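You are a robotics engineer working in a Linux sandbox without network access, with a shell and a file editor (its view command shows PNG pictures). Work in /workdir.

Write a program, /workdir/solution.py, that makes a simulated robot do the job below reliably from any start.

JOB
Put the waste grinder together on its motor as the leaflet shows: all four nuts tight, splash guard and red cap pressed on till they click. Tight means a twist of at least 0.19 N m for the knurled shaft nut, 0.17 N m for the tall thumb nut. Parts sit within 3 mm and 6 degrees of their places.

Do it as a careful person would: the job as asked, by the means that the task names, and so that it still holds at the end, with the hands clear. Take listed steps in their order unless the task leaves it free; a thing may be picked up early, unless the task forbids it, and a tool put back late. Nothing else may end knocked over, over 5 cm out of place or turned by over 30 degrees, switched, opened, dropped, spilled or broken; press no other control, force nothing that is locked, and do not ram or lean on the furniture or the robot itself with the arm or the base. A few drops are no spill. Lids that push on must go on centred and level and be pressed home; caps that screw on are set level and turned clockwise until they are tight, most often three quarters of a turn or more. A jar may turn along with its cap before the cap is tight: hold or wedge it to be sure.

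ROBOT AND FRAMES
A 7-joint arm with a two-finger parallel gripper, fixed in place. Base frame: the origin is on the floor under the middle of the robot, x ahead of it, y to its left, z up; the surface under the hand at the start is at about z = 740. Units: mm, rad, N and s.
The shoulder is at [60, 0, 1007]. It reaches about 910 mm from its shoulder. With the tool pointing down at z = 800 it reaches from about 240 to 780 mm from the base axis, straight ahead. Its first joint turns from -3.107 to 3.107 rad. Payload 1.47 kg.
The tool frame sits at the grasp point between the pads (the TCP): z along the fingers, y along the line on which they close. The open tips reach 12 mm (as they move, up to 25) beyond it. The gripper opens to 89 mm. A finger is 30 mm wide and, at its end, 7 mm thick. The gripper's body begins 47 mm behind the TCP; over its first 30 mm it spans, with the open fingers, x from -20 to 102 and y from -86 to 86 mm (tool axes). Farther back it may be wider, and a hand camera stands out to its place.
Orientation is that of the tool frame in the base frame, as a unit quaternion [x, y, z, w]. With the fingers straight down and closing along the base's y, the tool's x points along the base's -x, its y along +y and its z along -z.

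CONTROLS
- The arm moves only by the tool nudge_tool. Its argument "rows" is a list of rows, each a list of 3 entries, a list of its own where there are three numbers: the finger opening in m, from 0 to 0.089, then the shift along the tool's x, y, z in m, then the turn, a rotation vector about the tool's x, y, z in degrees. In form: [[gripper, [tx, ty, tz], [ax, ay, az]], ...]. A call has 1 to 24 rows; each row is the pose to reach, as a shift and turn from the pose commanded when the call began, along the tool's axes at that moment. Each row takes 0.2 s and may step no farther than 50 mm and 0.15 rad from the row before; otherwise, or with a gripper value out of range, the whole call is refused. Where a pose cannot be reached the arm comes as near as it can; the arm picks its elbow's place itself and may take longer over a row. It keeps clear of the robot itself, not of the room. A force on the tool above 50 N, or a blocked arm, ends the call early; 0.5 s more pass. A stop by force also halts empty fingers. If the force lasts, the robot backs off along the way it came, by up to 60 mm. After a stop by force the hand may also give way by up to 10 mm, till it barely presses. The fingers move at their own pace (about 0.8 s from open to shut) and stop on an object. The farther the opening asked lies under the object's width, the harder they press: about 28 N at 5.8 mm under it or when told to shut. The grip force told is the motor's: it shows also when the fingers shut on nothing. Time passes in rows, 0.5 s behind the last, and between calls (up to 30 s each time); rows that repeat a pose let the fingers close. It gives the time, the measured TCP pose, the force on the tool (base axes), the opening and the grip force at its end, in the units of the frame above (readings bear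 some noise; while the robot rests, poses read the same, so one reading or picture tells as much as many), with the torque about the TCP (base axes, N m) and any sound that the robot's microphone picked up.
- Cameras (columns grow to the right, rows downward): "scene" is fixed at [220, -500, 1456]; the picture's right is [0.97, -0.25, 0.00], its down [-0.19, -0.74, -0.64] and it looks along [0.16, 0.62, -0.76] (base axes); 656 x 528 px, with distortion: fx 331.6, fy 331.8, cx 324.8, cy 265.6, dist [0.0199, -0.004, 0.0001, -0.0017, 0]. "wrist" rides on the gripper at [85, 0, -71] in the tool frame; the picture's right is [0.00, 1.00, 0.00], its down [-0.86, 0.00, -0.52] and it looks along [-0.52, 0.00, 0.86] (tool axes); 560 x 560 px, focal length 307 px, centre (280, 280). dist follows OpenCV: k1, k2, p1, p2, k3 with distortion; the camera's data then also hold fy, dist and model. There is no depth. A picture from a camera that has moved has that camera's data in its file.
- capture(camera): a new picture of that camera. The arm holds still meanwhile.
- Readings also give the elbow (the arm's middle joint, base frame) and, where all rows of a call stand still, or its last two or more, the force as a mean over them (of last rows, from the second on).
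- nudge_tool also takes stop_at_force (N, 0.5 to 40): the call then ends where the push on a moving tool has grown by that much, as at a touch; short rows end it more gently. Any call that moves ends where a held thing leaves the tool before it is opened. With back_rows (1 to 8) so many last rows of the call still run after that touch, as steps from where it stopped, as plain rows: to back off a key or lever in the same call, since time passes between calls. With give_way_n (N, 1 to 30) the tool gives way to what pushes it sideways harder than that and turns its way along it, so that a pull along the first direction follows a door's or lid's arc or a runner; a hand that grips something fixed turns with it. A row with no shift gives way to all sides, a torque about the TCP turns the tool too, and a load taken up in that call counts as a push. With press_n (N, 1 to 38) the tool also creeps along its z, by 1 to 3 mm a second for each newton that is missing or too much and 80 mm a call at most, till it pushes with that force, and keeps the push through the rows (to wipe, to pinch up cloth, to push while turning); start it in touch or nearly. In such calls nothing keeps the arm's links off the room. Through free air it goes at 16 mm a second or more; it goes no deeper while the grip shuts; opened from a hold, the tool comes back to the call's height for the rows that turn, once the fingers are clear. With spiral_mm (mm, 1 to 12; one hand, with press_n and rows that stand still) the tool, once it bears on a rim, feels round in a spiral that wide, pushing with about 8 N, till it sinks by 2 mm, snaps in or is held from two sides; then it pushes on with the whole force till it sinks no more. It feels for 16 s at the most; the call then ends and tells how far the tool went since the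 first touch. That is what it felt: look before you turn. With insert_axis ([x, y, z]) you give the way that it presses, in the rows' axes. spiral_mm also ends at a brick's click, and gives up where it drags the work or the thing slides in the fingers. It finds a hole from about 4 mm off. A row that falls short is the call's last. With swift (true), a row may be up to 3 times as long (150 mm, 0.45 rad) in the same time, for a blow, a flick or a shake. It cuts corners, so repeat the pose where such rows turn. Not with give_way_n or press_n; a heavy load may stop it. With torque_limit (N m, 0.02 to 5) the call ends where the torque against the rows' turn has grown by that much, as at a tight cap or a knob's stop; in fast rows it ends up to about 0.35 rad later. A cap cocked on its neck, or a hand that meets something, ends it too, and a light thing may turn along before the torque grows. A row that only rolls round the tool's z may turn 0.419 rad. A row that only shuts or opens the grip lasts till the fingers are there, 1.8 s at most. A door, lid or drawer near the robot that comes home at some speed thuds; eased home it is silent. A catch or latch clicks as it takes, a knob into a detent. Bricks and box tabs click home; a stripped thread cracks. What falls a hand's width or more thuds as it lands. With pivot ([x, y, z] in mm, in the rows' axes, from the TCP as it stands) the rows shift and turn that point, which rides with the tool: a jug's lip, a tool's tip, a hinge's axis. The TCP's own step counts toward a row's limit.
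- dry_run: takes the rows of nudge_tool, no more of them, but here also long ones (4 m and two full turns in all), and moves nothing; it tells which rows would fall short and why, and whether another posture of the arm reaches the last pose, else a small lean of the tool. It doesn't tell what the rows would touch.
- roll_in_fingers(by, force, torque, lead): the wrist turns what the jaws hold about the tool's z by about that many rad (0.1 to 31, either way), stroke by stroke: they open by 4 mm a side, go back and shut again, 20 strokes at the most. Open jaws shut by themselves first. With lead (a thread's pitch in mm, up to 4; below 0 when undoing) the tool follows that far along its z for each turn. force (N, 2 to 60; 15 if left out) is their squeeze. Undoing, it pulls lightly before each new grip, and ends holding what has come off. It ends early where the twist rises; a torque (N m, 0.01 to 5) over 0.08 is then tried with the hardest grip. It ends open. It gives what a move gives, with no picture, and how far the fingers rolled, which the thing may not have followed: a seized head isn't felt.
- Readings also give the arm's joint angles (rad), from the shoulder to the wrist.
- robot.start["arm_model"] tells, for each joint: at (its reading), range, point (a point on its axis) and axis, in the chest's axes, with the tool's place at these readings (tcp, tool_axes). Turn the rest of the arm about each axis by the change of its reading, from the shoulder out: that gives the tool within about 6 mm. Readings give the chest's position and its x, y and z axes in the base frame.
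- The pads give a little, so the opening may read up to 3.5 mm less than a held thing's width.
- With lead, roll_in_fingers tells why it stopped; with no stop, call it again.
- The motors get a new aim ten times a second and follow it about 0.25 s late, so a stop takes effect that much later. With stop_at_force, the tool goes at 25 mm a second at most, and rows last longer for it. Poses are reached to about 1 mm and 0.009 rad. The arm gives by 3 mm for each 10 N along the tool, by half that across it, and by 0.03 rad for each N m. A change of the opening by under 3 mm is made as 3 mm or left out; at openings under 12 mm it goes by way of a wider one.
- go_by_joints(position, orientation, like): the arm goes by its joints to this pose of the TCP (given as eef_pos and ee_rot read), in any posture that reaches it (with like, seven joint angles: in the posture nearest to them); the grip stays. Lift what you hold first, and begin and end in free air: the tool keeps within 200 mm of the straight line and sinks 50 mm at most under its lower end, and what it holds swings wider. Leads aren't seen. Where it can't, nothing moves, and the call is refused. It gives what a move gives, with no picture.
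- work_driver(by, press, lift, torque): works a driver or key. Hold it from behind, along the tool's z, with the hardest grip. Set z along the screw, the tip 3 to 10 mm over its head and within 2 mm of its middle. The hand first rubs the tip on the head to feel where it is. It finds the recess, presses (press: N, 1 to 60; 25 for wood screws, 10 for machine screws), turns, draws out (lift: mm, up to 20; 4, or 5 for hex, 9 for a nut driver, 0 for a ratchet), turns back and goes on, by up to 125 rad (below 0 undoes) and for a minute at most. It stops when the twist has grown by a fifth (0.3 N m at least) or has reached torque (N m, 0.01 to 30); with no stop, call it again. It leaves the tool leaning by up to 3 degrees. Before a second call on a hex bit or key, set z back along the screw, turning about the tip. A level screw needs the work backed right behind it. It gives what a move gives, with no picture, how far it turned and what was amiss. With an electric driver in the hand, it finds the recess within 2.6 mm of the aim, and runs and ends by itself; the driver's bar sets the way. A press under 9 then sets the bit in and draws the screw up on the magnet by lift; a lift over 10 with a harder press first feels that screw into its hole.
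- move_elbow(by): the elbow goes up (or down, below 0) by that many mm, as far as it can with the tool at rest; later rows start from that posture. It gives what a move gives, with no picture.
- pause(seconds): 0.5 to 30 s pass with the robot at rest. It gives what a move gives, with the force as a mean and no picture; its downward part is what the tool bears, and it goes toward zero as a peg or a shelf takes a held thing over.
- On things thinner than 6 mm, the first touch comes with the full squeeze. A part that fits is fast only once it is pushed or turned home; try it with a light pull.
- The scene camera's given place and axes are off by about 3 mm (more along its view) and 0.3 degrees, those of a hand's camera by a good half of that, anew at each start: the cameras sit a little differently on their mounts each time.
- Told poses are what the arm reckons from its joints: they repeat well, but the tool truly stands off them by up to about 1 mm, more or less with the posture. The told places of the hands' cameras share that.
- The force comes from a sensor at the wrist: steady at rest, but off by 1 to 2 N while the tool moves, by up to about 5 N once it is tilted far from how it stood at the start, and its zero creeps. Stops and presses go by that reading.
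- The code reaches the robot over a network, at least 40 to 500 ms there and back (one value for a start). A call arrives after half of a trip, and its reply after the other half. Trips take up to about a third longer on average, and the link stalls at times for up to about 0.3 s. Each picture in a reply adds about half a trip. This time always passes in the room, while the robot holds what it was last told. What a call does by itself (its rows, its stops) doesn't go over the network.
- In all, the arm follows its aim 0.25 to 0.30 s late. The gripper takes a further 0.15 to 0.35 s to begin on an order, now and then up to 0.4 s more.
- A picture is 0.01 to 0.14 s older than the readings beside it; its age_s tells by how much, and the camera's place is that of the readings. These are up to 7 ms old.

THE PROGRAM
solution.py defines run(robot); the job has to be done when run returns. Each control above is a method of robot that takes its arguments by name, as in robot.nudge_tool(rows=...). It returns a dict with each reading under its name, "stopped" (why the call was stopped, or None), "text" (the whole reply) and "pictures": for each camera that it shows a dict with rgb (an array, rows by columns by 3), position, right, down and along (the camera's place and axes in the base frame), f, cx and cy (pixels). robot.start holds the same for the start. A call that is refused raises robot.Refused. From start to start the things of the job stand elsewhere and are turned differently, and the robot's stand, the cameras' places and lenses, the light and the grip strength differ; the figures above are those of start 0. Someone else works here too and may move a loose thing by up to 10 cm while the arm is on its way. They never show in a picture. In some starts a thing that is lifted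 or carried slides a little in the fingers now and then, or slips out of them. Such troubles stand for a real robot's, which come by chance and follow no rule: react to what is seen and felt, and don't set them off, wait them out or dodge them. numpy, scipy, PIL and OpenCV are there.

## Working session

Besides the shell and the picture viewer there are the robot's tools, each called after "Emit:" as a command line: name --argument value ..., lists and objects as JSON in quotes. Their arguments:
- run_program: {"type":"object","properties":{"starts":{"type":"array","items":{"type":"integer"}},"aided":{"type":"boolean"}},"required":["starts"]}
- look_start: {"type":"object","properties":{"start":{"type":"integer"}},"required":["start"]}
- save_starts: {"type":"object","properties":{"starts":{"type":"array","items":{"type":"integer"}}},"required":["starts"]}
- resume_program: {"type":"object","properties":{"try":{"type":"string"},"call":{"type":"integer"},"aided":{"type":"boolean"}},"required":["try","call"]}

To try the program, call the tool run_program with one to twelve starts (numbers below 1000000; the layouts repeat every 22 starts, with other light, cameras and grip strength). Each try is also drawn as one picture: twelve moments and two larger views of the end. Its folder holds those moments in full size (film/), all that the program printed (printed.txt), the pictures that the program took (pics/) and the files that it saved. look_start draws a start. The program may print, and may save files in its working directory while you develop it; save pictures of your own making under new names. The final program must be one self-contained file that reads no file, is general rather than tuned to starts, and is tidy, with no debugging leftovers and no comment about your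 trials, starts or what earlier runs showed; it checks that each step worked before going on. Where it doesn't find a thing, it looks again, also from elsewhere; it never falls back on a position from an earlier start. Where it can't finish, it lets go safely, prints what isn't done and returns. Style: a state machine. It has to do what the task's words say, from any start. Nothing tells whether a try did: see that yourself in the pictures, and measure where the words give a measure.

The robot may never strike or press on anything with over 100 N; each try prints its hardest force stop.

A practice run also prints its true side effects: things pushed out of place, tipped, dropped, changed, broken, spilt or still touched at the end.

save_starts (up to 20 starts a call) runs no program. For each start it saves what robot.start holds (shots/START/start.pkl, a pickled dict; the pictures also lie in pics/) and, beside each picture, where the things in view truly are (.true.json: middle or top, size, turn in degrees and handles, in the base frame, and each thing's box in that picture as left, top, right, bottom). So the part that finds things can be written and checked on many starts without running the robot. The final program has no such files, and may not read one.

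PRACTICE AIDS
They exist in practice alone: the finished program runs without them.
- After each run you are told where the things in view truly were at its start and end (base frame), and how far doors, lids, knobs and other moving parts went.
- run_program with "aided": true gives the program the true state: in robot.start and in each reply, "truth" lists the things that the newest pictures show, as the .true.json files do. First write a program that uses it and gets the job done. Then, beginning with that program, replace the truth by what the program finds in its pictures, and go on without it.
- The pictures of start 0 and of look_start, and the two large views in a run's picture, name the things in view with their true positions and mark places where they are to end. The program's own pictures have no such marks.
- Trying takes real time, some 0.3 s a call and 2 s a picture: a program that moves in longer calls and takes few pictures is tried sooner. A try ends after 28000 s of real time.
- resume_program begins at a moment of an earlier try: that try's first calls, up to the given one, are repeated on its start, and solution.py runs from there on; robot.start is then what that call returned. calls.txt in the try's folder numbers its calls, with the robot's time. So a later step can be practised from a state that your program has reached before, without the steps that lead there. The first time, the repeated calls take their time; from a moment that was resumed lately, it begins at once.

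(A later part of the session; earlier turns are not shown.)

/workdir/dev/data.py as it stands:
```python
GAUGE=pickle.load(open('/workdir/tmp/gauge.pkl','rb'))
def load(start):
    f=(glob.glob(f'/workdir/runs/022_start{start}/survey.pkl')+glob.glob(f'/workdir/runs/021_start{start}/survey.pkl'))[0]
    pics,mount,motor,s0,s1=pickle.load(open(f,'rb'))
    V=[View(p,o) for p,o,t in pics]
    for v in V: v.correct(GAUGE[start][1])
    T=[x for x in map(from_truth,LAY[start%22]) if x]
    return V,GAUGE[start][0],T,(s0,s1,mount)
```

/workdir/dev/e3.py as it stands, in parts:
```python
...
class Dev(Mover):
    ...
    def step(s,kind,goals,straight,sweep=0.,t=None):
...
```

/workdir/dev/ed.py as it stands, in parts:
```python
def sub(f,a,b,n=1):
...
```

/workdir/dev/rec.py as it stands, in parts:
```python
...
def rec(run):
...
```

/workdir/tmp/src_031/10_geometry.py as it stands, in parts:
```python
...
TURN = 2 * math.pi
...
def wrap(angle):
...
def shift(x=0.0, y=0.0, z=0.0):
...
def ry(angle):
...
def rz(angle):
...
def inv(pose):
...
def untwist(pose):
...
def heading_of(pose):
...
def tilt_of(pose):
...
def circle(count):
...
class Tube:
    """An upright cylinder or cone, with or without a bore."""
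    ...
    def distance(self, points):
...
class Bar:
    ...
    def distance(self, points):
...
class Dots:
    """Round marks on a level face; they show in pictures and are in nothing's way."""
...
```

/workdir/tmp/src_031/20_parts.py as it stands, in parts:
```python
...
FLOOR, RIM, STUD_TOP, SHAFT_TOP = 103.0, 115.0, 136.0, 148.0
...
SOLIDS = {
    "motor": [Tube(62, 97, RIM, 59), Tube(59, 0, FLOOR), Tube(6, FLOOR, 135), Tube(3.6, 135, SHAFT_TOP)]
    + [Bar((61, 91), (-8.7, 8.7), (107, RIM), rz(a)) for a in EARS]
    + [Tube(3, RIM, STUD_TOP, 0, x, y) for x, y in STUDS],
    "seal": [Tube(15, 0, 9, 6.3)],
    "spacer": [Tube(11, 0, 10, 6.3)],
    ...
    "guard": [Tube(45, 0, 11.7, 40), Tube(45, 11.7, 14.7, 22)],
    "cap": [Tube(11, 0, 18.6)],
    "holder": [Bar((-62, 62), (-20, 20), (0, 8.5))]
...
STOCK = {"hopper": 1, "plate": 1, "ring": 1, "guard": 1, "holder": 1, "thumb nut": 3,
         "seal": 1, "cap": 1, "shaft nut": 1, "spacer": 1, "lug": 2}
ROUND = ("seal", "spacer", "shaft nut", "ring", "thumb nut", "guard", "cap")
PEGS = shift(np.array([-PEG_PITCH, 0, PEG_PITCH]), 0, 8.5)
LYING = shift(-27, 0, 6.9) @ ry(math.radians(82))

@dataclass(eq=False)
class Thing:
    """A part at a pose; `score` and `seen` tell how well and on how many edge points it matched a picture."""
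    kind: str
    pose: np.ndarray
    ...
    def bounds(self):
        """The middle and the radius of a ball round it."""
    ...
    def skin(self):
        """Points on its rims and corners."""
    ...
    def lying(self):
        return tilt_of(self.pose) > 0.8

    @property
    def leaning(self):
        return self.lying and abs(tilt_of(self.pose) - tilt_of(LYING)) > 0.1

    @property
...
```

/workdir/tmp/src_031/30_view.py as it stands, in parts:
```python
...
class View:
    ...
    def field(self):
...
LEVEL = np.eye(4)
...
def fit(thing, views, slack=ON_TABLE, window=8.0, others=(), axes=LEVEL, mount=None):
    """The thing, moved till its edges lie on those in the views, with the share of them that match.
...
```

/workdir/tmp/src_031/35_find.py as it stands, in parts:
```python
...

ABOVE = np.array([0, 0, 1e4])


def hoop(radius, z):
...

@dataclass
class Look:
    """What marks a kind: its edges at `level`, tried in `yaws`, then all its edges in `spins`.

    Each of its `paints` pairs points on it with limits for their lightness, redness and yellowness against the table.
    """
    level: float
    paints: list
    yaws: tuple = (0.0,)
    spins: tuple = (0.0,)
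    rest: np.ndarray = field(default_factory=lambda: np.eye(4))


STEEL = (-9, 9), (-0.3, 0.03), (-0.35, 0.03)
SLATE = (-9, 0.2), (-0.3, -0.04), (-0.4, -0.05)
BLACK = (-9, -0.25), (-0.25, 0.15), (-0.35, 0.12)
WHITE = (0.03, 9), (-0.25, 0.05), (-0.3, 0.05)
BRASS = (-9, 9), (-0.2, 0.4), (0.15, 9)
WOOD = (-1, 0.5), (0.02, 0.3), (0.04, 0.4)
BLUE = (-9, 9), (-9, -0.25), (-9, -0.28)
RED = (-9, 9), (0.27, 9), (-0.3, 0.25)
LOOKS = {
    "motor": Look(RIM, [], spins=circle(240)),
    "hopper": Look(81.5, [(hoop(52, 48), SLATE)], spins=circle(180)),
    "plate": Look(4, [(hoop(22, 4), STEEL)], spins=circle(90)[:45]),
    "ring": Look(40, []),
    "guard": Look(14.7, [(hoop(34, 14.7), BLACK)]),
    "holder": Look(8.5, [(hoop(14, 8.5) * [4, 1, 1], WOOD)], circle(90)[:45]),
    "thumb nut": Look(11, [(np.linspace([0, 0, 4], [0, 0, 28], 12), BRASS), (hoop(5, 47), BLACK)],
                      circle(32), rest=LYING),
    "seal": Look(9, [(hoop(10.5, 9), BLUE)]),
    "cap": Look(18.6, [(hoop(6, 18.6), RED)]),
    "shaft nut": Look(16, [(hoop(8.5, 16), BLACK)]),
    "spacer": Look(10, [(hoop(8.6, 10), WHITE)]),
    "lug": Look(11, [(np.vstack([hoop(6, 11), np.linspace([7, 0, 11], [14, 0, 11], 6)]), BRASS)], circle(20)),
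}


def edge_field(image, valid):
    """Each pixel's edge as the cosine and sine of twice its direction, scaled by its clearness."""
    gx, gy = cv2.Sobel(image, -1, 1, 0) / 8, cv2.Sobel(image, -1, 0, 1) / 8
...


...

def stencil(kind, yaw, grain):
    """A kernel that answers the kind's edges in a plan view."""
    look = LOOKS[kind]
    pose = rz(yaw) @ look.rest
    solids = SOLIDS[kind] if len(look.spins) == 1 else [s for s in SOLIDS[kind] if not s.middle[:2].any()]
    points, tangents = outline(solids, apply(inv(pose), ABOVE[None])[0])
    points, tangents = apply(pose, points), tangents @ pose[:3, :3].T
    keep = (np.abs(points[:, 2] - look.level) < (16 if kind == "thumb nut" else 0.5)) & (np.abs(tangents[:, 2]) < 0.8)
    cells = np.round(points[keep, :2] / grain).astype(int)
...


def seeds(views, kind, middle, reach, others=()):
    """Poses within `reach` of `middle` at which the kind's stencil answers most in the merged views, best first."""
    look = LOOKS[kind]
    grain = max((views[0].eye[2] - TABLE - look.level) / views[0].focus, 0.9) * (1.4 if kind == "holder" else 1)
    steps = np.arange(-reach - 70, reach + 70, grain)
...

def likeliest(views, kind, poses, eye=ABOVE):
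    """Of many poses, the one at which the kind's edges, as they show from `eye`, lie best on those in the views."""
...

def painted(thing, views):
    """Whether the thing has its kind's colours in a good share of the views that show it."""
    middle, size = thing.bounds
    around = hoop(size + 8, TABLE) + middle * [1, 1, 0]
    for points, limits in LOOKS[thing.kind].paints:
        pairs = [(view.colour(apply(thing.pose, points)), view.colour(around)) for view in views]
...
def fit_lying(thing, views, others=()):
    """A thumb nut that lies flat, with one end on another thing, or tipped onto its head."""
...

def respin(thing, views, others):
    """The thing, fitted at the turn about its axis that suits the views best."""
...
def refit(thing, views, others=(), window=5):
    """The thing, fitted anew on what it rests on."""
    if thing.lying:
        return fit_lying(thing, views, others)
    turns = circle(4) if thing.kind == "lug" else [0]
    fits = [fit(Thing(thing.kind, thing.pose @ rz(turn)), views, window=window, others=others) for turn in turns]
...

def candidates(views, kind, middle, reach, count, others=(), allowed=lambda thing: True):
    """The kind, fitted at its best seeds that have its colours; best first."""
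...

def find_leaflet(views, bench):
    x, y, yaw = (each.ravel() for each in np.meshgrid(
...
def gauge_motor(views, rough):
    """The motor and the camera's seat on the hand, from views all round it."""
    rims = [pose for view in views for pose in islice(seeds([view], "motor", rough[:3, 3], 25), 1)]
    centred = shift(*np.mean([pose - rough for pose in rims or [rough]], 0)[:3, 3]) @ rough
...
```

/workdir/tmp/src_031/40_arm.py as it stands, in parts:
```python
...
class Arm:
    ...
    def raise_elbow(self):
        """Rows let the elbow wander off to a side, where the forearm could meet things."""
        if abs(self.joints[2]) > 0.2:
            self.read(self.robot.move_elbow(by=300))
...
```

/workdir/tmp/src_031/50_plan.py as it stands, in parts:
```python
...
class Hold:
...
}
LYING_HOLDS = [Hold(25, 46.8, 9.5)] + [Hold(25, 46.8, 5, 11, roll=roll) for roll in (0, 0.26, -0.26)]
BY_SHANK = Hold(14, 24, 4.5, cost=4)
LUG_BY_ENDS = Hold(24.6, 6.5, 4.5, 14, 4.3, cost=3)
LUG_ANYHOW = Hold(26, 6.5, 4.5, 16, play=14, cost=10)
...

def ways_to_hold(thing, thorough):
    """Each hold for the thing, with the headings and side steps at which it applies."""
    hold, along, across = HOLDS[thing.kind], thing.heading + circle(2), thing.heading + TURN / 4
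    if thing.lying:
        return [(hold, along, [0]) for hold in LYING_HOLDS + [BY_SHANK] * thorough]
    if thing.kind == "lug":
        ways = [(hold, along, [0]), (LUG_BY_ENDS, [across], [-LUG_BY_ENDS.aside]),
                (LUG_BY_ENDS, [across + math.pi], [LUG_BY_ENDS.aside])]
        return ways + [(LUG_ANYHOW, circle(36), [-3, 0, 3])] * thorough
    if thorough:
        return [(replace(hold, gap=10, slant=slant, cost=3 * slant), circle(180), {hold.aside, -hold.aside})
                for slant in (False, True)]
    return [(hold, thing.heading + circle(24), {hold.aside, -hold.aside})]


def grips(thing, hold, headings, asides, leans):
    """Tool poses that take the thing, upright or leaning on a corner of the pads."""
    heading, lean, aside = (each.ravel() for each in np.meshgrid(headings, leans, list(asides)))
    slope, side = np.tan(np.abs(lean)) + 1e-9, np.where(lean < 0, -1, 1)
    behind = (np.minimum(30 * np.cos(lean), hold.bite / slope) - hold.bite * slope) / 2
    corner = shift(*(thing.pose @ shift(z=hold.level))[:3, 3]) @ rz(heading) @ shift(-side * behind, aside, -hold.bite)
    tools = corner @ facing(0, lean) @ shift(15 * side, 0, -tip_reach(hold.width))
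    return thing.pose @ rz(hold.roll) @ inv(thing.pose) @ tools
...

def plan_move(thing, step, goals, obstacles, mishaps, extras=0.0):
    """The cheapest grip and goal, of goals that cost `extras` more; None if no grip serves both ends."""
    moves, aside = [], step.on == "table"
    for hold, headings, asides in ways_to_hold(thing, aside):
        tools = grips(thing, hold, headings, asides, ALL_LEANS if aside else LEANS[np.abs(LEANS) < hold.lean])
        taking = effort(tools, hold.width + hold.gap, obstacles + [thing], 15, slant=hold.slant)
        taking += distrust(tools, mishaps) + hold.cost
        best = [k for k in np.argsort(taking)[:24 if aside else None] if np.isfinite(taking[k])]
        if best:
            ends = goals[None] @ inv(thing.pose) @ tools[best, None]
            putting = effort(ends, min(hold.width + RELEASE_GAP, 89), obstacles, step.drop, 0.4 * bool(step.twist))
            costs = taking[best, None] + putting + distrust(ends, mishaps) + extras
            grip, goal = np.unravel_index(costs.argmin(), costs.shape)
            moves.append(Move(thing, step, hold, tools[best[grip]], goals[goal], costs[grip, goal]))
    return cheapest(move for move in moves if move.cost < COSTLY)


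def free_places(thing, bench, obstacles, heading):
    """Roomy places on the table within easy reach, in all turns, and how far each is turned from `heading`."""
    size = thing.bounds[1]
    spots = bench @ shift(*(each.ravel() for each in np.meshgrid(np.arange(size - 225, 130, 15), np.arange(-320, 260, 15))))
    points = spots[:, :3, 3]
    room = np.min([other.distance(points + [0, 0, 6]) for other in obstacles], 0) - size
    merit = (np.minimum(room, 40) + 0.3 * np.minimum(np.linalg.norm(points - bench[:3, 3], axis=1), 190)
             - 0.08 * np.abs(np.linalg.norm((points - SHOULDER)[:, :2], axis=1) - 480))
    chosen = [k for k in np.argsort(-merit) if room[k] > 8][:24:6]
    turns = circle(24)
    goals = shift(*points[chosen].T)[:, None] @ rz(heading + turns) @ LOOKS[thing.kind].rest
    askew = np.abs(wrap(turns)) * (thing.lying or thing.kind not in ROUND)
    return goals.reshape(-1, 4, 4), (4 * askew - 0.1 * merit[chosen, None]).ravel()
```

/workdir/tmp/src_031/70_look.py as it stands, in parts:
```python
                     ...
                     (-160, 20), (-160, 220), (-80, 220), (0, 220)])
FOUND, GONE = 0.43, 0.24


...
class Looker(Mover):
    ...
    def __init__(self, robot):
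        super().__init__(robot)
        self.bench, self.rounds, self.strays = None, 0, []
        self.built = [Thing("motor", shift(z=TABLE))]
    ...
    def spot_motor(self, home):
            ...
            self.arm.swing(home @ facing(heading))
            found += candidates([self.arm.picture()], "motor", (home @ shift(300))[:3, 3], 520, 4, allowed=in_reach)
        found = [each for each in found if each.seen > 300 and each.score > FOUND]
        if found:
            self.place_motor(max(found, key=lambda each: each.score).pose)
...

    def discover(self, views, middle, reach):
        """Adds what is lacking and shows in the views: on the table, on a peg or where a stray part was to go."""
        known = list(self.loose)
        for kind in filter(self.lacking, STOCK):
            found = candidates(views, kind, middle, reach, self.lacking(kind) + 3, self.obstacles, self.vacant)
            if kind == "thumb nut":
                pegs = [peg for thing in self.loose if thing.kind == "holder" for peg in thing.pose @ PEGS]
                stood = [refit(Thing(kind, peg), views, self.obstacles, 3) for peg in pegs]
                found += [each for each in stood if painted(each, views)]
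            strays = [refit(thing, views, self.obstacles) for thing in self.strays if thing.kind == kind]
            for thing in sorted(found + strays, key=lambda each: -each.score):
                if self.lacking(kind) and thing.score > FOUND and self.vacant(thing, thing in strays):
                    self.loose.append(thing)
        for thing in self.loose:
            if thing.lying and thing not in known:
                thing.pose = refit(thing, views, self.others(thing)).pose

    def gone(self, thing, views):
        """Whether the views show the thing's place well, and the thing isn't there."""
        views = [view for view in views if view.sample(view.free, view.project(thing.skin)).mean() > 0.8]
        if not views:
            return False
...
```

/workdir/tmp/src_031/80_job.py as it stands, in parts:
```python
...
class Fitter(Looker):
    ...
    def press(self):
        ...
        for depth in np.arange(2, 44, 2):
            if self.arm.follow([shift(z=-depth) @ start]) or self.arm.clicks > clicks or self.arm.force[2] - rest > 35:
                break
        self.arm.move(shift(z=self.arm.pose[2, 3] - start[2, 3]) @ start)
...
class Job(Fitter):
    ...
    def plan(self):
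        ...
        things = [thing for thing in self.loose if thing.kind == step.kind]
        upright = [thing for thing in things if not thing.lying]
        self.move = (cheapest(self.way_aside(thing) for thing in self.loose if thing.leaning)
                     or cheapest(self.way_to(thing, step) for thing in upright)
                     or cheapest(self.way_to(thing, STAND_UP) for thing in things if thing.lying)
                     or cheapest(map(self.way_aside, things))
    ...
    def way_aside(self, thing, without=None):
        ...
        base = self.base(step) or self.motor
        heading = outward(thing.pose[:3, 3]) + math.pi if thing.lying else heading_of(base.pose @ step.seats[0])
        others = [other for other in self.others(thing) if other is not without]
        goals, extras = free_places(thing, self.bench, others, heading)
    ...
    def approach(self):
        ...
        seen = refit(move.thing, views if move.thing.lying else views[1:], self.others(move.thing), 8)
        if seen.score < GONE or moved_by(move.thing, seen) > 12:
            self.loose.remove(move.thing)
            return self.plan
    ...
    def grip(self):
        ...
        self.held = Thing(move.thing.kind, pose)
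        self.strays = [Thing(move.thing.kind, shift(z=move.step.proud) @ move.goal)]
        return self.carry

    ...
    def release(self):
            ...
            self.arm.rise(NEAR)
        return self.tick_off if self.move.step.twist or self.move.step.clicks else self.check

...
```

```bash
cd /workdir; cat dev/ed.py dev/lib.py; cat dev/x2.py; cat dev/aid.py; sed -n 1,200p dev/log.py; grep -ho "stopped[^,]*" runs/031_*/log.txt | cut -c1-90 | sed 's/[0-9.]\+/N/g' | sort | uniq -c | sort -rn | head
```

```text
def sub(f,a,b,n=1):
    import glob
    f=glob.glob('/workdir/src/'+f+'*')[0] if f[0].isdigit() else f
    s=open(f).read(); assert s.count(a)>=1,(f,a); open(f,'w').write(s.replace(a,b) if n==0 else s.replace(a,b,n))
import glob,pickle,sys,time
exec(''.join(open(f).read() for f in sorted(glob.glob('/workdir/src/*.py'))))
exec(open('/workdir/dev/aid.py').read())
np.set_printoptions(precision=2,suppress=True,linewidth=170)
LAY=pickle.load(open('/workdir/tmp/lay.pkl','rb'))
exec(open('/workdir/dev/rec.py').read())

_tick=Job.tick_off
def tick(s):
    r=_tick(s)
    return None if len(s.built)>2 else r
Job.tick_off=tick

NAMES={'grinder motor':'motor','shaft seal':'seal','shaft spacer':'spacer','spinning plate':'plate','swivel lug':'lug','knurled shaft nut':'shaft nut','grind ring':'ring','grinder hopper':'hopper','tall thumb nut':'thumb nut','splash guard':'guard','inlet cap':'cap','nut holder':'holder'}
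def from_truth(t):
    k=NAMES.get(t['name'])
    if not k: return None
    yaw=math.radians(t['yaw']); P=shift(t['centre'][0],t['centre'][1],t['foot_top_z'][0] if k!='thumb nut' else t['centre'][2])
    if k=='motor': P=P@rz(yaw+TURN/4)@shift(-14.5)
    elif k=='hopper': P=P@rz(yaw+TURN/4)@shift(-7.5)
    elif k=='lug': P=P@rz(yaw)@shift(-4.5)
    elif k=='thumb nut': P=P@rz(yaw)@ry(math.radians(t['tilt']))@shift(0,0,-26.8)
    else: P=P@rz(yaw)
    return Thing(k,P)
def drawn(view,things,size=None,N=280,others=(),focus=None):
    uv=[view.project(apply(t.pose,view.edges_of(t,[o for o in others if o is not t])[0])) for t in things]
    allp=np.vstack(uv+[np.zeros((0,2))])
    if size=='all' or not len(allp): c=np.array([280,280]);h=280
    else: c=(allp.max(0)+allp.min(0))/2; h=size or (allp.max(0)-allp.min(0)).max()/2+12
    s=N/2/h; A=np.array([[s,0,N/2-c[0]*s],[0,s,N/2-c[1]*s]])
    im=cv2.warpAffine(view.rgb[...,::-1].copy(),A,(N,N),flags=cv2.INTER_CUBIC); im=(255*(im/255.)**.7).astype(np.uint8)
    for k,U in enumerate(uv):
        for p in U: cv2.circle(im,tuple(map(int,(A@[*p,1])*16)),10,[(0,255,0),(255,0,255),(0,255,255),(255,255,0)][k%4],-1,cv2.LINE_AA,4)
    return im
def sheet(ims,out,cols=5):
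    ims=list(ims)
    while len(ims)%cols: ims.append(ims[0]*0)
    cv2.imwrite(out,np.vstack([np.hstack(ims[i:i+cols]) for i in range(0,len(ims),cols)]))
def label(im,s):
    cv2.putText(im,s,(3,13),0,.42,(0,0,0),3); cv2.putText(im,s,(3,13),0,.42,(0,255,255),1); return im

# ---- dev logging (never in the final file)
import pickle,time,traceback
np.set_printoptions(precision=2,suppress=True,linewidth=200)
LOG=open('log.txt','w'); DEV=dict(n=0,truth=[],ims=[],job=None,view=None,t=0,pics=[])
def log(*a): print(*a,file=LOG,flush=True)
def U(P): return (untwist(P)*[1,1,1,57.3,57.3,57.3]).round(1)
SKIP=('hardest press of base, trunk or arm so far','stops so far','t','eef_pos','ee_rot','contact_force','moment','opening','grasp_force','joint angles','elbow','chest position','chest axes','mean force','joints allow a turn about the tool\'s z of')
_read=Arm.read
def read(s,r):
    _read(s,r); DEV['t']=r['t']
    ex=[l for l in r['text'].splitlines() if l.split(':')[0] not in SKIP and 'truth' not in l[:8] and not l.startswith('picture') and 'as much as was asked' not in l]
    if ex: log('      >',DEV['n'],' | '.join(ex)[:230].replace('the commanded pose is now the measured one',''))
    DEV['n']+=1
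    if DEV['n']>1300: raise SystemExit('cap')
    DEV['last']=r
    DEV.setdefault('trace',[]).append((DEV['n']-1,r['t'],s.pose,getattr(s,'aim',s.pose),s.force,s.moment,s.opening,s.squeeze,s.joints))
Arm.read=read
_pic=Arm.picture
def pic(s):
    r=s.robot.capture(camera='wrist'); v=View(r['pictures']['wrist'],s.opening); v.correct(s.mount); DEV['view']=v; j=DEV['job']; DEV['n']+=1; DEV['last']=r; DEV['truth']=r.get('truth') or []
    DEV['pics'].append(dict(n=DEV['n']-1,state=DEV.get('state'),pic={k:x for k,x in DEV['last']['pictures']['wrist'].items() if k!='rgb'},opening=s.opening,tool=s.pose,mount=s.mount.copy(),truth=DEV['last'].get('truth'),
        things=[(t.kind,t.pose.copy(),w) for w,L in(('loose',j.loose),('built',j.built),('room',j.room)) for t in L],held=j.held and (j.held.kind,j.held.pose.copy()),target=j.move and (j.move.thing.kind,j.move.thing.pose.copy(),j.move.goal.copy(),j.move.step.on)))
    return v
Arm.picture=pic
def terr(t):
    """believed minus true, by the box middle"""
    c=[x for x in DEV['truth'] if NAMES.get(x['name'])==t.kind]
    if not c: return ''
    sk=apply(inv(t.pose),t.skin); mid=apply(t.pose,(sk.max(0)+sk.min(0))[None]/2)[0]
    x=min(c,key=lambda x:np.linalg.norm(mid-x['centre'])); e=mid-x['centre']
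    return 'ERR[%.1f %.1f %.1f]'%tuple(e)+(' tilt%d'%x['tilt'] if x.get('tilt') else '')+(' yaw%.1f'%math.degrees(wrap(2*(heading_of(t.pose)-heading_of(from_truth(x).pose)))/2) if t.kind in('lug','plate','hopper','holder','motor') else '')
_fit=fit
def fit(thing,views,*a,**k):
    f=_fit(thing,views,*a,**k); DEV.setdefault('fits',[]).append((thing,f)); return f
def show(things,txt,**k):
    DEV['ims'].append(label(drawn(DEV['view'],things,others=things,N=200,**k),'%d %s'%(DEV['n']-1,txt)))
def wrapstate(name):
    f=getattr(Job,name)
    def g(s):
        DEV['job']=s; DEV['state']=name; DEV['fits']=[]; n=DEV['n0']=DEV['n']; t0=time.process_time(); a=s.arm; m=s.move; h0=s.held and s.held.pose.copy()
        try: nx=f(s)
        except Exception as e:
            log('%4d %-8s TROUBLE %r open %.1f sq %.1f F'%(n,name,e,a.opening,a.squeeze),a.force); 
            if name in('align','check','grip'): show([x[1] for x in DEV['fits'][-2:]],'TROUBLE')
            raise
        F=DEV['fits']; o=[]
        if name=='find_motor': o=['%.2f'%max(x[1].score for x in F[-9:]),U(s.bench),U(a.mount),terr(s.built[0])]
        if name=='survey': o=[' '.join('%s%d%s'%(t.kind[:3],100*t.score,'L'*t.leaning) for t in s.loose),'lack',[k for k in STOCK if s.lacking(k)]]
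        if name=='plan' and nx.__name__ in('approach','size_up'): m=s.move; o=['==',m.thing.kind,'->',m.step.on,'cost %.1f lean %d'%(m.cost,math.degrees(math.asin(m.tool[2,0]))),'j7 %.1f'%posture(m.tool)[0][6],'h%d'%m.hold.cost if m.hold.cost else '']
        if name=='approach':
            G=[x for x in F if x[1].kind==m.thing.kind]; b=max(G[-4:] if m.thing.lying or m.thing.kind=='lug' else G[-2:] if m.thing.kind in('plate','hopper') else G[-1:],key=lambda x:x[1].score,default=None)
            if b: o=['%.2f/%d off %.1f'%(b[1].score,b[1].seen,moved_by(*b)),terr(b[1]),'top',' '.join('%s%d'%(x[1].kind[:3],100*x[1].score) for x in F if x[1].score<.4 and x[1].seen)[:60]]; show([b[1]],'pre %.2f'%b[1].score)
        if name=='size_up': b=max((x[1] for x in F),key=lambda x:x.score); o=['%.2f/%d'%(b.score,b.seen),U(inv(F[0][0].pose)@b.pose)[[0,1,5]],terr(b)]; show([b],'holder')
        if name=='grip': o=['open %.1f sq %.1f'%(a.opening,a.squeeze),]
        if name=='align':
            o=[terr(Thing(s.held.kind,DEV['pics'][-1]['tool']@s.held.pose))] if F else []
            if F: 
                p0=[p for k,p,w in DEV['pics'][-1]['things'] if k==m.step.on][0]
                b=max((x[1] for x in F),key=lambda x:x.score); o+=['| base %.2f/%d'%(b.score,b.seen),U(inv(p0)@b.pose)[[0,1,5]],terr(b)]
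                show([Thing(s.held.kind,DEV['pics'][-1]['tool']@s.held.pose),b],'align')
        if name=='seat': o=['n%d'%(DEV['n']-n),'over %.1f'%(s.height_over(m.goal)-m.step.proud),'dxy',U(inv(m.goal)@s.carried().pose)[:2],'F',a.force]
        if name=='check': f1=max((x[1] for x in F),key=lambda x:x.score); o=['%.2f/%d'%(f1.score,f1.seen),U(inv(m.goal)@f1.pose)[[0,1,5]],terr(Thing(f1.kind,m.goal))]; show([f1],'check',size=110)
        if name not in('release','carry','screw','push') and not(name=='plan' and not o): log('%4d %-8s'%(n,name),*o,'' if nx is None or name not in('approach',) or nx.__name__=='grip' else 'REPLAN','(%.0fs)'%(time.process_time()-t0) if time.process_time()-t0>4 else '')
        return nx
    g.__name__=name; setattr(Job,name,g)
for name in 'find_motor survey plan size_up approach grip carry align seat screw push release check recover give_up finish'.split(): wrapstate(name)
_tight=Wrench.tighten
def tighten(s):
    n=len(DEV['trace']); r=_tight(s); log('     tighten %.2f turns %.2f range %.1f %.1f'%(r,s.total/TURN,s.first,s.last),'Mz',np.array([x[5][2] for x in DEV['trace'][n+1:]])[:22],'F',s.arm.force,'maxF %.0f'%max(np.hypot(*x[4][:2]) for x in DEV['trace'] if x[0]>DEV['n0'])); return r
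Wrench.tighten=tighten
_press=Fitter.press
def press(s):
    n=len(DEV['trace']); r=_press(s); log('     press',r,'Fz',np.array([x[4][2] for x in DEV['trace'][n:]]).round(),'z',np.array([x[2][2,3]-DEV['trace'][n-1][2][2,3] for x in DEV['trace'][n:]]).round(1)); return r
Fitter.press=press
class Spy:
    def __init__(s,r): s.r=r
    def __getattr__(s,k):
        f=getattr(s.r,k)
        if k not in('go_by_joints','move_elbow','nudge_tool'): return f
        def g(**a):
            try: r=f(**a)
            except s.r.Refused as e: log('      > REFUSED',DEV['n'],k,str(e)[:40]); raise
            if k=='move_elbow': log('      > elbow',DEV['n'],DEV['trace'][-1][8][1:3],np.array(r['joint angles'])[1:3])
            elif k=='go_by_joints' and np.abs(np.array(r['joint angles'])-a['like']).max()>.3: log('      > POSTURE',DEV['n'],np.array(a['like']),np.array(r['joint angles']))
            return r
        return g
_run=run
def run(robot):
    log('BEGIN',time.strftime('%H:%M:%S'))
    try: _run(Spy(robot))
    except Exception: log(traceback.format_exc()); raise
    finally:
        log('END',time.strftime('%H:%M:%S'),'calls',DEV['n'],'t',DEV['t'],'cpu %.0f'%time.process_time())
        if DEV['ims']: sheet(DEV['ims'],'sheet.png',8)
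        pickle.dump((DEV['pics'],DEV['trace']),open('rec.pkl','wb'))
     44 stopped in row N: the torque grew by the amount asked; 
     22 stopped in row N: the held thing left the tool; 
      8 stopped while lifting: stopped in row N: the held thing left the tool; the commanded pose 
      6 stopped in row N: it sank and bears again
      2 stopped on the way: stopped in row N: the held thing left the tool; the commanded pose is 
      1 stopped on the way: stopped in row N: the held thing left the tool; the commanded pose is
```

```bash
cd /workdir; cat dev/rec.py; cat tmp/v2.py | head -50; grep -h "      >" runs/0*/log.txt | sed 's/^ *> [0-9]* //' | cut -c1-110 | sed 's/[0-9.-]\+/N/g' | sort | uniq -c | sort -rn | grep -v "elbow\|POSTURE\|REFUSED" | head -30
```

```text
import json,os
def rec(run):
    d=glob.glob(f'/workdir/runs/{run}*/rec.pkl')[0]; P,T=pickle.load(open(d,'rb'))
    files=sorted(glob.glob(d[:-8]+'/pics/*_wrist.json'),key=lambda f:int(os.path.basename(f).split('_')[0]))[1:]
    for p in P: p['dir']=d[:-8]
    if len(files)==len(P):
        for p,f in zip(P,files): p['file']=f[:-4]+'png'
    else: print('files',len(files),'pics',len(P))
    return {p['n']:p for p in P},{x[0]:x for x in T}
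def view_of(p):
    pic=dict(p['pic'])
    if 'rgb' not in pic: pic['rgb']=cv2.imread(p.get('file') or '%s/pics/%03d_wrist.png'%(p['dir'],p['n']))[...,::-1].copy()
    v=View(pic,p['opening']); v.correct(p['mount']); return v
def things_of(p): return [Thing(k,P) for k,P,w in p['things']]
# offline: discover on recorded surveys, then the whole plan chain with the real Job
exec(open('/workdir/dev/lib.py').read()); exec(open('/workdir/dev/data.py').read())
import os,resource
class FakeArm:
    opening=30; aim=pose=np.eye(4)
def mid(t): return (t.pose@shift(z=26.8))[:3,3] if t.kind=='thumb nut' else t.bounds[0]
def job_for(s,redo):
    j=Job.__new__(Job); j.arm=FakeArm(); j.held=j.move=None; j.slant=False; j.todo=list(LEAFLET); j.tries=0; j.mishaps=[]; j.surveyed=True
    f=f'tmp/job{s}.pkl'
    if redo or not os.path.exists(f):
        V,M,T,x=load(s); V=V[6:]; j.bench=M; j.built=[Thing('motor',M)]; j.loose=[]; leaf=find_leaflet(V,M); j.room=[Thing('room',M),leaf,Thing('easel',leaf.pose)]
        j.discover(V,(M@shift(30,-30))[:3,3],440); o=[]
        for c in j.loose:
            C=[t for t in T if t.kind==c.kind]
            if not C: continue
            t=min(C,key=lambda t:np.linalg.norm(mid(c)-mid(t))); e=np.linalg.norm(mid(c)-mid(t)); dy=math.degrees(wrap(2*(c.heading-t.heading))/2)
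            if e>3.2 or c.score<.5 or c.kind=='plate' and abs(dy)>3 or c.lying and (c.leaning or t.leaning): o.append('%s%d(e%.0f y%.0f t%.0f/%.0f)'%(c.kind[:3],c.score*100,e,dy,math.degrees(tilt_of(c.pose)),math.degrees(tilt_of(t.pose))))
        print(s%22,'SEE',*o,[k for k in STOCK if j.lacking(k)],'%dMB'%(resource.getrusage(0).ru_maxrss/1024),flush=True)
        pickle.dump((j.bench,j.built,j.loose,j.room),open(f,'wb'))
    j.bench,j.built,j.loose,j.room=pickle.load(open(f,'rb')); return j
if 'A' not in globals():
  for s in map(int,sys.argv[2:]):
    t0=time.time(); j=job_for(s,sys.argv[1]=='redo'); out=[]
    while j.todo:
        try: nx=j.plan()
        except Trouble as e: out.append('!!'+str(e)); j.todo.pop(0); continue
        if nx.__name__!='approach': out.append('!!'+nx.__name__); break
        m=j.move; j.loose.remove(m.thing); j.arm.aim=j.arm.pose=m.tool; j.arm.opening=m.hold.width; j.slant=m.hold.slant; j.held=Thing(m.thing.kind,inv(m.tool)@m.thing.pose)
        ways={low:j.low_way(low,raised(j.tool_for(m.goal),m.step.drop)) for low in (30,50,70)}
        low=max(ways,key=lambda low: len(ways[low]) - low / 25 + 9 * (len(ways[low]) == WAY_MARKS)); w=ways[low]
        lean=math.degrees(math.asin(m.tool[2,0]))
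        out.append('%s%s%s%s%s:%d@%d'%(m.thing.kind[:3],'>'+m.step.on[0].upper() if m.step.on in('table','holder') else '',{4:'k',3:'e',10:'A'}.get(m.hold.cost,''),'/%d'%lean if abs(lean)>10 else '','$%d'%m.cost if m.cost>12 else '',len(w),low//10))
        j.held=None; part=Thing(m.thing.kind,m.goal)
        if m.step is j.todo[0]: j.built.append(part); j.todo.pop(0); j.tries=0
        else: j.loose.append(part)
    print(s%22,*out,'%.0fs'%(time.time()-t0),flush=True)
    298 stops so far: N, the hardest at N N
    281 hardest press of base, trunk or arm so far: N N | stops so far: N
    191 out of reach, approached as far as the arm can: row N
    122 stopped in row N: the torque grew by the amount asked; 
     48 stopped in row N: the held thing left the tool; 
     47 heard: snap
     20 the tool went since the first touch: [N, N, N]
     13 stopped in row N: the torque grew by the amount asked; the commanded pose is now the measured one
     12 the tool went since the first touch: [N, N, N] | stopped in row N: it sank and bears again, or is hel
     11 stopped in row N: the force on the tool changed by as much as was asked; the commanded pose now lies on the ro
      8 stops so far: N, the hardest at N N | stopped: the force on the tool passed its limit at N N (the readings a
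      8 heard: thud | stopped in row N: the held thing left the tool; 
      7 the tool went since the first touch: [N, N, N] | stopped in row N: it sank and bears again, or is held
      6 the tool went since the first touch: [N, N, N] | stopped in row N: it sank and bears again, or is he
      6 the forearm leant on something, up to N N | hardest press of base, trunk or arm so far: N N | stops so far: 
      6 fingers rolled: N | strokes: N
      5 the tool went since the first touch: [N, N, N] | heard: snap | stopped in row N: it sank and bears a
      5 stopped: the held thing left the tool; 
      5 heard: pop
      4 the tool went since the first touch: [N, N, N] | stopped in row N: it sank and bears again, or is held 
      4 out of reach, approached as far as the arm can: row N (row N: the arm would meet the robot's body; short by N
      4 out of reach, approached as far as the arm can: row N (row N: the arm would meet the robot's body; short by 
      3 stops so far: N, the hardest at N N | stopped in row N: the held thing left the tool; 
      2 the tool went since the first touch: [N, N, N] | heard: snap | stopped in row N: it sank and bears aga
      2 heard: thud
      2 heard: snap | hardest press of base, trunk or arm so far: N N | stops so far: N
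      2 hardest press of base, trunk or arm so far: N N | stops so far: N | stopped in row N: the torque grew by the 
      1 the tool went since the first touch: [N, N, N] | the forearm leant on something, up to N N | hardest p
      1 the tool went since the first touch: [N, N, N] | heard: snap | stopped in row N: it sank and bears ag
      1 stopped in row N: the held thing left the tool; the commanded pose is now the measured one
```

```bash
cd /workdir; cat > tmp/e1.py <<'EOF'
exec(open('dev/ed.py').read())
# 1 press
sub('80','''            if self.arm.follow([shift(z=-depth) @ start]) or self.arm.clicks > clicks or self.arm.force[2] - rest > 35:
                break''','''            blocked = "force" in str(self.arm.follow([shift(z=-depth) @ start]))
            if blocked or self.arm.clicks > clicks or self.arm.force[2] - rest > 35:
                break''')
# 3 elbow
sub('40','if abs(self.joints[2]) > 0.2:','if abs(self.joints[2] * math.sin(self.joints[1])) > 0.15:')
# parts
sub('20','"cap": [Tube(11, 0, 18.6)],','"cap": [Tube(11, 0, 18.6), Dots(8, [0], [0], 0)],')
sub('20','''        return tilt_of(self.pose) > 0.8

    @property
    def leaning(self):
        return self.lying and abs(tilt_of(self.pose) - tilt_of(LYING)) > 0.1
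''','''        return 0.8 < tilt_of(self.pose) < 2.4

    @property
    def inverted(self):
        return tilt_of(self.pose) >= 2.4

    @property
    def reclining(self):
        """Whether it is a thumb nut on its side, as they come."""
        return self.lying and self.kind == "thumb nut"

    @property
    def leaning(self):
        return self.reclining and abs(tilt_of(self.pose) - tilt_of(LYING)) > 0.1

    @property
    def overturned(self):
        return self.inverted or self.lying and not self.reclining

    @property
    def merit(self):
        """Weighs matches with different numbers of edge points against each other."""
        return self.score * math.sqrt(self.seen)
''')
sub('20','''

@dataclass(eq=False)
class Thing''','''

def tipped(kind, tilt):
    """The pose in which the kind touches the ground, tipped by an angle about its middle."""
    pose = ry(tilt) @ shift(z=-max(solid.high for solid in SOLIDS[kind] if solid.size) / 2)
    return shift(z=-Thing(kind, pose).skin[:, 2].min()) @ pose


@dataclass(eq=False)
class Thing''')
# looks
s=open('src/35_find.py').read()
a=s.index('@dataclass\nclass Look'); b=s.index('def edge_field')
s=s[:a]+'''@dataclass
class Look:
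    """What marks a kind at a `rest`: its edges within `depth` of `level`, tried in `yaws`, then all its edges in `spins`.

    Each of its `paints` pairs points on it with limits for their lightness, redness and yellowness against the table.
    A match counts from `score` on.
    """
    kind: str
    level: float
    paints: list
    yaws: tuple = (0.0,)
    spins: tuple = (0.0,)
    rest: np.ndarray = field(default_factory=lambda: np.eye(4))
    depth: float = 0.5
    score: float = FOUND


def on_its_side(kind, paint):
    tube = SOLIDS[kind][0]
    return Look(kind, tube.radius, [(hoop(tube.radius - 4, tube.high / 2), paint)], circle(24)[:12],
                rest=tipped(kind, TURN / 4), depth=16, score=0.5)


STEEL = (-9, 9), (-0.3, 0.03), (-0.35, 0.03)
SLATE = (-9, 0.2), (-0.3, -0.04), (-0.4, -0.05)
BLACK = (-9, -0.25), (-0.25, 0.15), (-0.35, 0.12)
WHITE = (0.03, 9), (-0.25, 0.05), (-0.3, 0.05)
PALE = (-0.3, 9), (-0.25, 0.05), (-0.3, 0.05)
BRASS = (-9, 9), (-0.2, 0.4), (0.15, 9)
WOOD = (-1, 0.5), (0.02, 0.3), (0.04, 0.4)
BLUE = (-9, 9), (-9, -0.25), (-9, -0.28)
RED = (-9, 9), (0.27, 9), (-0.3, 0.25)
NUT_PAINTS = [(np.linspace([0, 0, 4], [0, 0, 28], 12), BRASS), (hoop(5, 47), BLACK)]
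LOOKS = {look.kind: look for look in [
    Look("motor", RIM, [], spins=circle(240)),
    Look("hopper", 81.5, [(hoop(52, 48), SLATE)], spins=circle(180)),
    Look("plate", 4, [(hoop(22, 4), STEEL)], spins=circle(90)[:45]),
    Look("ring", 40, [], score=0.31),
    Look("guard", 14.7, [(hoop(34, 14.7), BLACK)]),
    Look("holder", 8.5, [(hoop(14, 8.5) * [4, 1, 1], WOOD)], circle(90)[:45]),
    Look("thumb nut", 11, NUT_PAINTS, circle(32), rest=LYING, depth=16, score=0.5),
    Look("seal", 9, [(hoop(10.5, 9), BLUE)]),
    Look("cap", 18.6, [(hoop(6, 18.6), RED)]),
    Look("shaft nut", 16, [(hoop(8.5, 16), BLACK)]),
    Look("spacer", 10, [(hoop(8.6, 10), WHITE)]),
    Look("lug", 11, [(np.vstack([hoop(6, 11), np.linspace([7, 0, 11], [14, 0, 11], 6)]), BRASS)], circle(20)),
]}
FALLEN = [
    Look("thumb nut", 53.6, [(np.linspace([0, 0, 2], [0, 0, 14], 12), BRASS), (hoop(8, 53.6), BLACK)], score=0.5),
    Look("thumb nut", 13.6, [(hoop(3, 8), BRASS), (hoop(10, 44), BLACK)], rest=tipped("thumb nut", math.pi), score=0.5),
    on_its_side("seal", BLUE), on_its_side("cap", RED), on_its_side("shaft nut", BLACK), on_its_side("spacer", PALE),
]


'''+s[b:]
open('src/35_find.py','w').write(s)
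sub('35','ABOVE = np.array([0, 0, 1e4])\n','ABOVE = np.array([0, 0, 1e4])\nFOUND, GONE = 0.43, 0.24\n')
sub('70','FOUND, GONE = 0.43, 0.24\n','')
sub('35','''def stencil(kind, yaw, grain):
    """A kernel that answers the kind's edges in a plan view."""
    look = LOOKS[kind]
    pose = rz(yaw) @ look.rest
    solids = SOLIDS[kind] if len(look.spins) == 1 else [s for s in SOLIDS[kind] if not s.middle[:2].any()]
''','''def stencil(look, yaw, grain):
    """A kernel that answers the look's edges in a plan view."""
    pose = rz(yaw) @ look.rest
    solids = [solid for solid in SOLIDS[look.kind] if len(look.spins) == 1 or not solid.middle[:2].any()]
''')
sub('35','< (16 if kind == "thumb nut" else 0.5))','< look.depth)')
sub('35','''def seeds(views, kind, middle, reach, others=()):
    """Poses within `reach` of `middle` at which the kind's stencil answers most in the merged views, best first."""
    look = LOOKS[kind]
''','''def seeds(views, look, middle, reach, others=()):
    """Poses within `reach` of `middle` at which the look's stencil answers most in the merged views, best first."""
''')
sub('35','(1.4 if kind == "holder" else 1)','(1.4 if look.kind == "holder" else 1)')
sub('35','stencil(kind, yaw, grain)','stencil(look, yaw, grain)')
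sub('35','''def painted(thing, views):
    """Whether the thing has its kind's colours in a good share of the views that show it."""''','''def painted(thing, views, paints):
    """Whether the thing has these colours in a good share of the views that show it."""''')
sub('35','in LOOKS[thing.kind].paints:','in paints:')
sub('35','''    if thing.lying:
        return fit_lying(thing, views, others)
''','''    if thing.reclining:
        return fit_lying(thing, views, others)
    if thing.kind == "cap":
        return fit_cap(thing, views, others, window)
''')
sub('35','''def respin(''','''def fit_cap(thing, views, others, window):
    """The cap, end for end if its mouth shows clearly at the other end."""
    same = fit(thing, views, window=window, others=others)
    flipped = Thing("cap", same.pose @ shift(z=thing.solids[0].high) @ ry(math.pi))
    flipped = fit(flipped, views, window=2, others=others)
    return flipped if flipped.merit > 1.02 * same.merit else same


def respin(''')
s=open('src/35_find.py').read()
a=s.index('def candidates'); b=s.index('def find_leaflet')
s=s[:a]+'''def candidates(views, look, middle, reach, count, others=(), allowed=lambda thing: True):
    """The things that match at the look's best seeds that have its colours."""
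    def likely(thing):
        return allowed(thing) and painted(thing, views, look.paints)

    found = []
    for thing in islice(filter(likely, (Thing(look.kind, pose) for pose in seeds(views, look, middle, reach, others))), count):
        if len(look.spins) > 1:
            pose = fit(thing, views, (9, 9, 0.03, 1e-4, 1e-4, 1e-4), 3, others).pose
            thing.pose = likeliest(views, look.kind, pose @ rz(look.spins))
        found.append(refit(thing, views, others, 3))
    return [thing for thing in found if thing.score > look.score]


'''+s[b:]
open('src/35_find.py','w').write(s)
sub('35','seeds([view], "motor", rough','seeds([view], LOOKS["motor"], rough')
# looker
sub('70','self.bench, self.rounds, self.strays = None, 0, []','self.bench, self.rounds, self.strays, self.handled = None, 0, [], set()')
sub('70','''            found += candidates([self.arm.picture()], "motor", (home @ shift(300))[:3, 3], 520, 4, allowed=in_reach)
        found = [each for each in found if each.seen > 300 and each.score > FOUND]
''','''            ahead = (home @ shift(300))[:3, 3]
            found += candidates([self.arm.picture()], LOOKS["motor"], ahead, 520, 4, allowed=in_reach)
        found = [each for each in found if each.seen > 300]
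''')
s=open('src/70_look.py').read()
a=s.index('    def discover'); b=s.index('    def gone')
s=s[:a]+'''    def discover(self, views, middle, reach):
        """Adds what is lacking and shows in the views: on the table, on a peg or where a stray part was to go."""
        known = list(self.loose)
        for kind in filter(self.lacking, STOCK):
            looks = [LOOKS[kind]] + [look for look in FALLEN if look.kind == kind and kind in self.handled]
            found = [thing for look in looks for thing in candidates(
                views, look, middle, reach, self.lacking(kind) + 3, self.obstacles, self.vacant)]
            if kind == "thumb nut":
                pegs = [peg for thing in self.loose if thing.kind == "holder" for peg in thing.pose @ PEGS]
                stood = [refit(Thing(kind, peg), views, self.obstacles, 3) for peg in pegs]
                found += [each for each in stood if each.score > FOUND and painted(each, views, NUT_PAINTS)]
            strays = [refit(thing, views, self.obstacles) for thing in self.strays if thing.kind == kind]
            found += [each for each in strays if each.score > min(FOUND, LOOKS[kind].score)]
            for thing in sorted(found, key=lambda each: -each.score):
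                if self.lacking(kind) and self.vacant(thing, thing in strays):
                    self.loose.append(thing)
        for thing in self.loose:
            if thing.reclining and thing not in known:
                thing.pose = refit(thing, views, self.others(thing)).pose

'''+s[b:]
open('src/70_look.py','w').write(s)
# plan
sub('50','''BY_SHANK = Hold(14, 24, 4.5, cost=4)
''','''ODD_LYING_HOLDS = [Hold(14, 24, 4.5, cost=4)]
NUT_BY_ENDS = Hold(53.6, 26.8, 7, 12, cost=6)
''')
sub('50','''RISES =''','''TURNING_LEANS = np.radians([28, -28, 36, -36, 44, -44])
RISES =''')
s=open('src/50_plan.py').read()
a=s.index('def ways_to_hold'); b=s.index('def grips')
s=s[:a]+'''def ways_to_hold(thing, thorough):
    """Each hold for the thing, with the headings, side steps and leans at which it applies."""
    hold, along, across = HOLDS[thing.kind], thing.heading + circle(2), thing.heading + TURN / 4
    leans = ALL_LEANS if thorough else LEANS[np.abs(LEANS) < hold.lean]
    if thing.overturned:
        tube = thing.solids[0]
        hold = replace(hold, width=min(hold.width, 2 * tube.radius), level=tube.high / 2, bite=7)
        return [(hold, along if thing.lying else circle(12), [0], TURNING_LEANS)]
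    if thing.lying:
        ways = [(hold, along, [0], leans) for hold in LYING_HOLDS]
        return ways + [(NUT_BY_SHANK, along, [0], leans), (NUT_BY_ENDS, across + circle(2), [0], leans)] * thorough
    if thing.kind == "lug":
        ways = [(hold, along, [0], leans), (LUG_BY_ENDS, [across], [-LUG_BY_ENDS.aside], leans),
                (LUG_BY_ENDS, [across + math.pi], [LUG_BY_ENDS.aside], leans)]
        return ways + [(LUG_ANYHOW, circle(36), [-3, 0, 3], leans)] * thorough
    if thorough:
        return [(replace(hold, gap=10, slant=slant, cost=3 * slant), circle(180), {hold.aside, -hold.aside}, leans)
                for slant in (False, True)]
    return [(hold, thing.heading + circle(24), {hold.aside, -hold.aside}, leans)]


'''+s[b:]
a=s.index('def plan_move')
s=s[:a]+'''def plan_move(thing, step, goals, obstacles, mishaps, extras=0.0):
    """The cheapest grip and goal, of goals that cost `extras` more; None if no grip serves both ends.

    An inverted part is laid down on the side that faces away from the hand.
    """
    moves, aside = [], step.on == "table"
    for hold, *choices in ways_to_hold(thing, aside):
        tools = grips(thing, hold, *choices)
        taking = effort(tools, hold.width + hold.gap, obstacles + [thing], 15, slant=hold.slant)
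        taking += distrust(tools, mishaps) + hold.cost
        best = [k for k in np.argsort(taking)[:24 if aside else None] if np.isfinite(taking[k])]
        if best:
            grasps = inv(thing.pose) @ tools[best, None]
            spun = goals @ rz(-np.arctan2(grasps[..., 1, 2], grasps[..., 0, 2]) * thing.inverted)
            ends = spun @ grasps
            putting = effort(ends, min(hold.width + RELEASE_GAP, 89), obstacles, step.drop, 0.4 * bool(step.twist))
            costs = taking[best, None] + putting + distrust(ends, mishaps) + extras
            grip, goal = np.unravel_index(costs.argmin(), costs.shape)
            moves.append(Move(thing, step, hold, tools[best[grip]], spun[grip, goal], costs[grip, goal]))
    return cheapest(move for move in moves if move.cost < COSTLY)


def rests_for(thing):
    """How the thing may be left on the table, and at what cost.

    An overturned one is turned a quarter turn back, or so far that it tips the rest of the way.
    """
    if not thing.overturned:
        return np.array([LYING if thing.lying else LEVEL]), np.zeros(1)
    short = np.radians([0, 15, 28])
    return shift(z=6) @ [tipped(thing.kind, TURN / 4 * thing.inverted + angle) for angle in short], 8 * short


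def free_places(thing, bench, obstacles, heading):
    """Roomy places on the table within easy reach, in all turns, and their costs; `heading` is the handiest turn."""
    size = thing.bounds[1]
    spots = bench @ shift(*(each.ravel() for each in np.meshgrid(np.arange(size - 225, 130, 15), np.arange(-320, 260, 15))))
    points = spots[:, :3, 3]
    room = np.min([other.distance(points + [0, 0, 6]) for other in obstacles], 0) - size
    merit = (np.minimum(room, 40) + 0.3 * np.minimum(np.linalg.norm(points - bench[:3, 3], axis=1), 190)
             - 0.08 * np.abs(np.linalg.norm((points - SHOULDER)[:, :2], axis=1) - 480))
    chosen = [k for k in np.argsort(-merit) if room[k] > 8][:24:6]
    turns, (rests, costs) = circle(24), rests_for(thing)
    goals = shift(*points[chosen].T)[:, None, None] @ rz(heading + turns)[:, None] @ rests
    askew = np.abs(wrap(turns)) * (thing.reclining or thing.inverted or thing.kind not in ROUND)
    return goals.reshape(-1, 4, 4), (4 * askew[:, None] - 0.1 * merit[chosen, None, None] + costs).ravel()
'''
open('src/50_plan.py','w').write(s)
sub('50','ODD_LYING_HOLDS = [Hold(14, 24, 4.5, cost=4)]','NUT_BY_SHANK = Hold(14, 24, 4.5, cost=4)')
# job
sub('80','upright = [thing for thing in things if not thing.lying]','upright = [thing for thing in things if not thing.lying and not thing.inverted]')
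sub('80','STAND_UP) for thing in things if thing.lying)','STAND_UP) for thing in things if thing.reclining)')
sub('80','''        heading = outward(thing.pose[:3, 3]) + math.pi if thing.lying else heading_of(base.pose @ step.seats[0])
''','''        heading = outward(thing.pose[:3, 3]) + math.pi if thing.kind in ROUND else heading_of(base.pose @ step.seats[0])
''')
sub('80','''        if seen.score < GONE or moved_by(move.thing, seen) > 12:
''','''        if seen.score < GONE or np.linalg.norm(seen.bounds[0] - move.thing.bounds[0]) > 12:
''')
sub('80','''        self.strays = [Thing(move.thing.kind, shift(z=move.step.proud) @ move.goal)]
''','''        self.strays = [Thing(move.thing.kind, shift(z=move.step.proud) @ move.goal)] * (move.step.on != "table")
        self.handled.add(move.thing.kind)
''')
sub('80','''        return self.tick_off if self.move.step.twist''','''        if self.move.thing.overturned:
            self.move = None
            return self.survey
        return self.tick_off if self.move.step.twist''')
EOF
python3 tmp/e1.py
cat > tmp/x1.py <<'EOF'
exec(open('/workdir/dev/lib.py').read())
for k,t in (('thumb nut',math.pi),('cap',TURN/4),('seal',TURN/4),('thumb nut',math.radians(82))): print(k,untwist(tipped(k,t)))
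print(Thing('cap',np.eye(4)).bounds)
for r in ('031_start47','031_start87','031_start67'):
    P,T=rec(r); print(r,[n for n,p in P.items() if p['state']=='survey'][::9])
EOF
python3 tmp/x1.py
```

```text
thumb nut [-0.    0.   53.6   0.    3.14  0.  ]
cap [-9.3   0.   11.    0.    1.57  0.  ]
seal [-4.5   0.   15.    0.    1.57  0.  ]
thumb nut [-26.54   0.     6.93   0.     1.43   0.  ]
(array([0.  , 0.  , 4.65]), np.float64(19.054513181638594))
031_start47 [17, 191, 390, 408, 454, 472, 499, 517, 634, 658, 676, 720, 833, 851, 869, 888, 906, 924, 942, 960, 978, 996, 1021, 1040, 1058, 1076, 1094, 1112, 1130, 1148]
031_start87 [17, 133, 162, 506, 524, 572, 596, 614, 729, 763, 787, 805, 823, 841, 859, 877, 895, 919, 937, 955, 973, 991, 1009]
031_start67 [17, 284, 498, 516, 546, 564, 582, 600, 618, 636, 654, 672, 690, 708, 726, 744, 762, 780, 798, 816, 834, 852]
```

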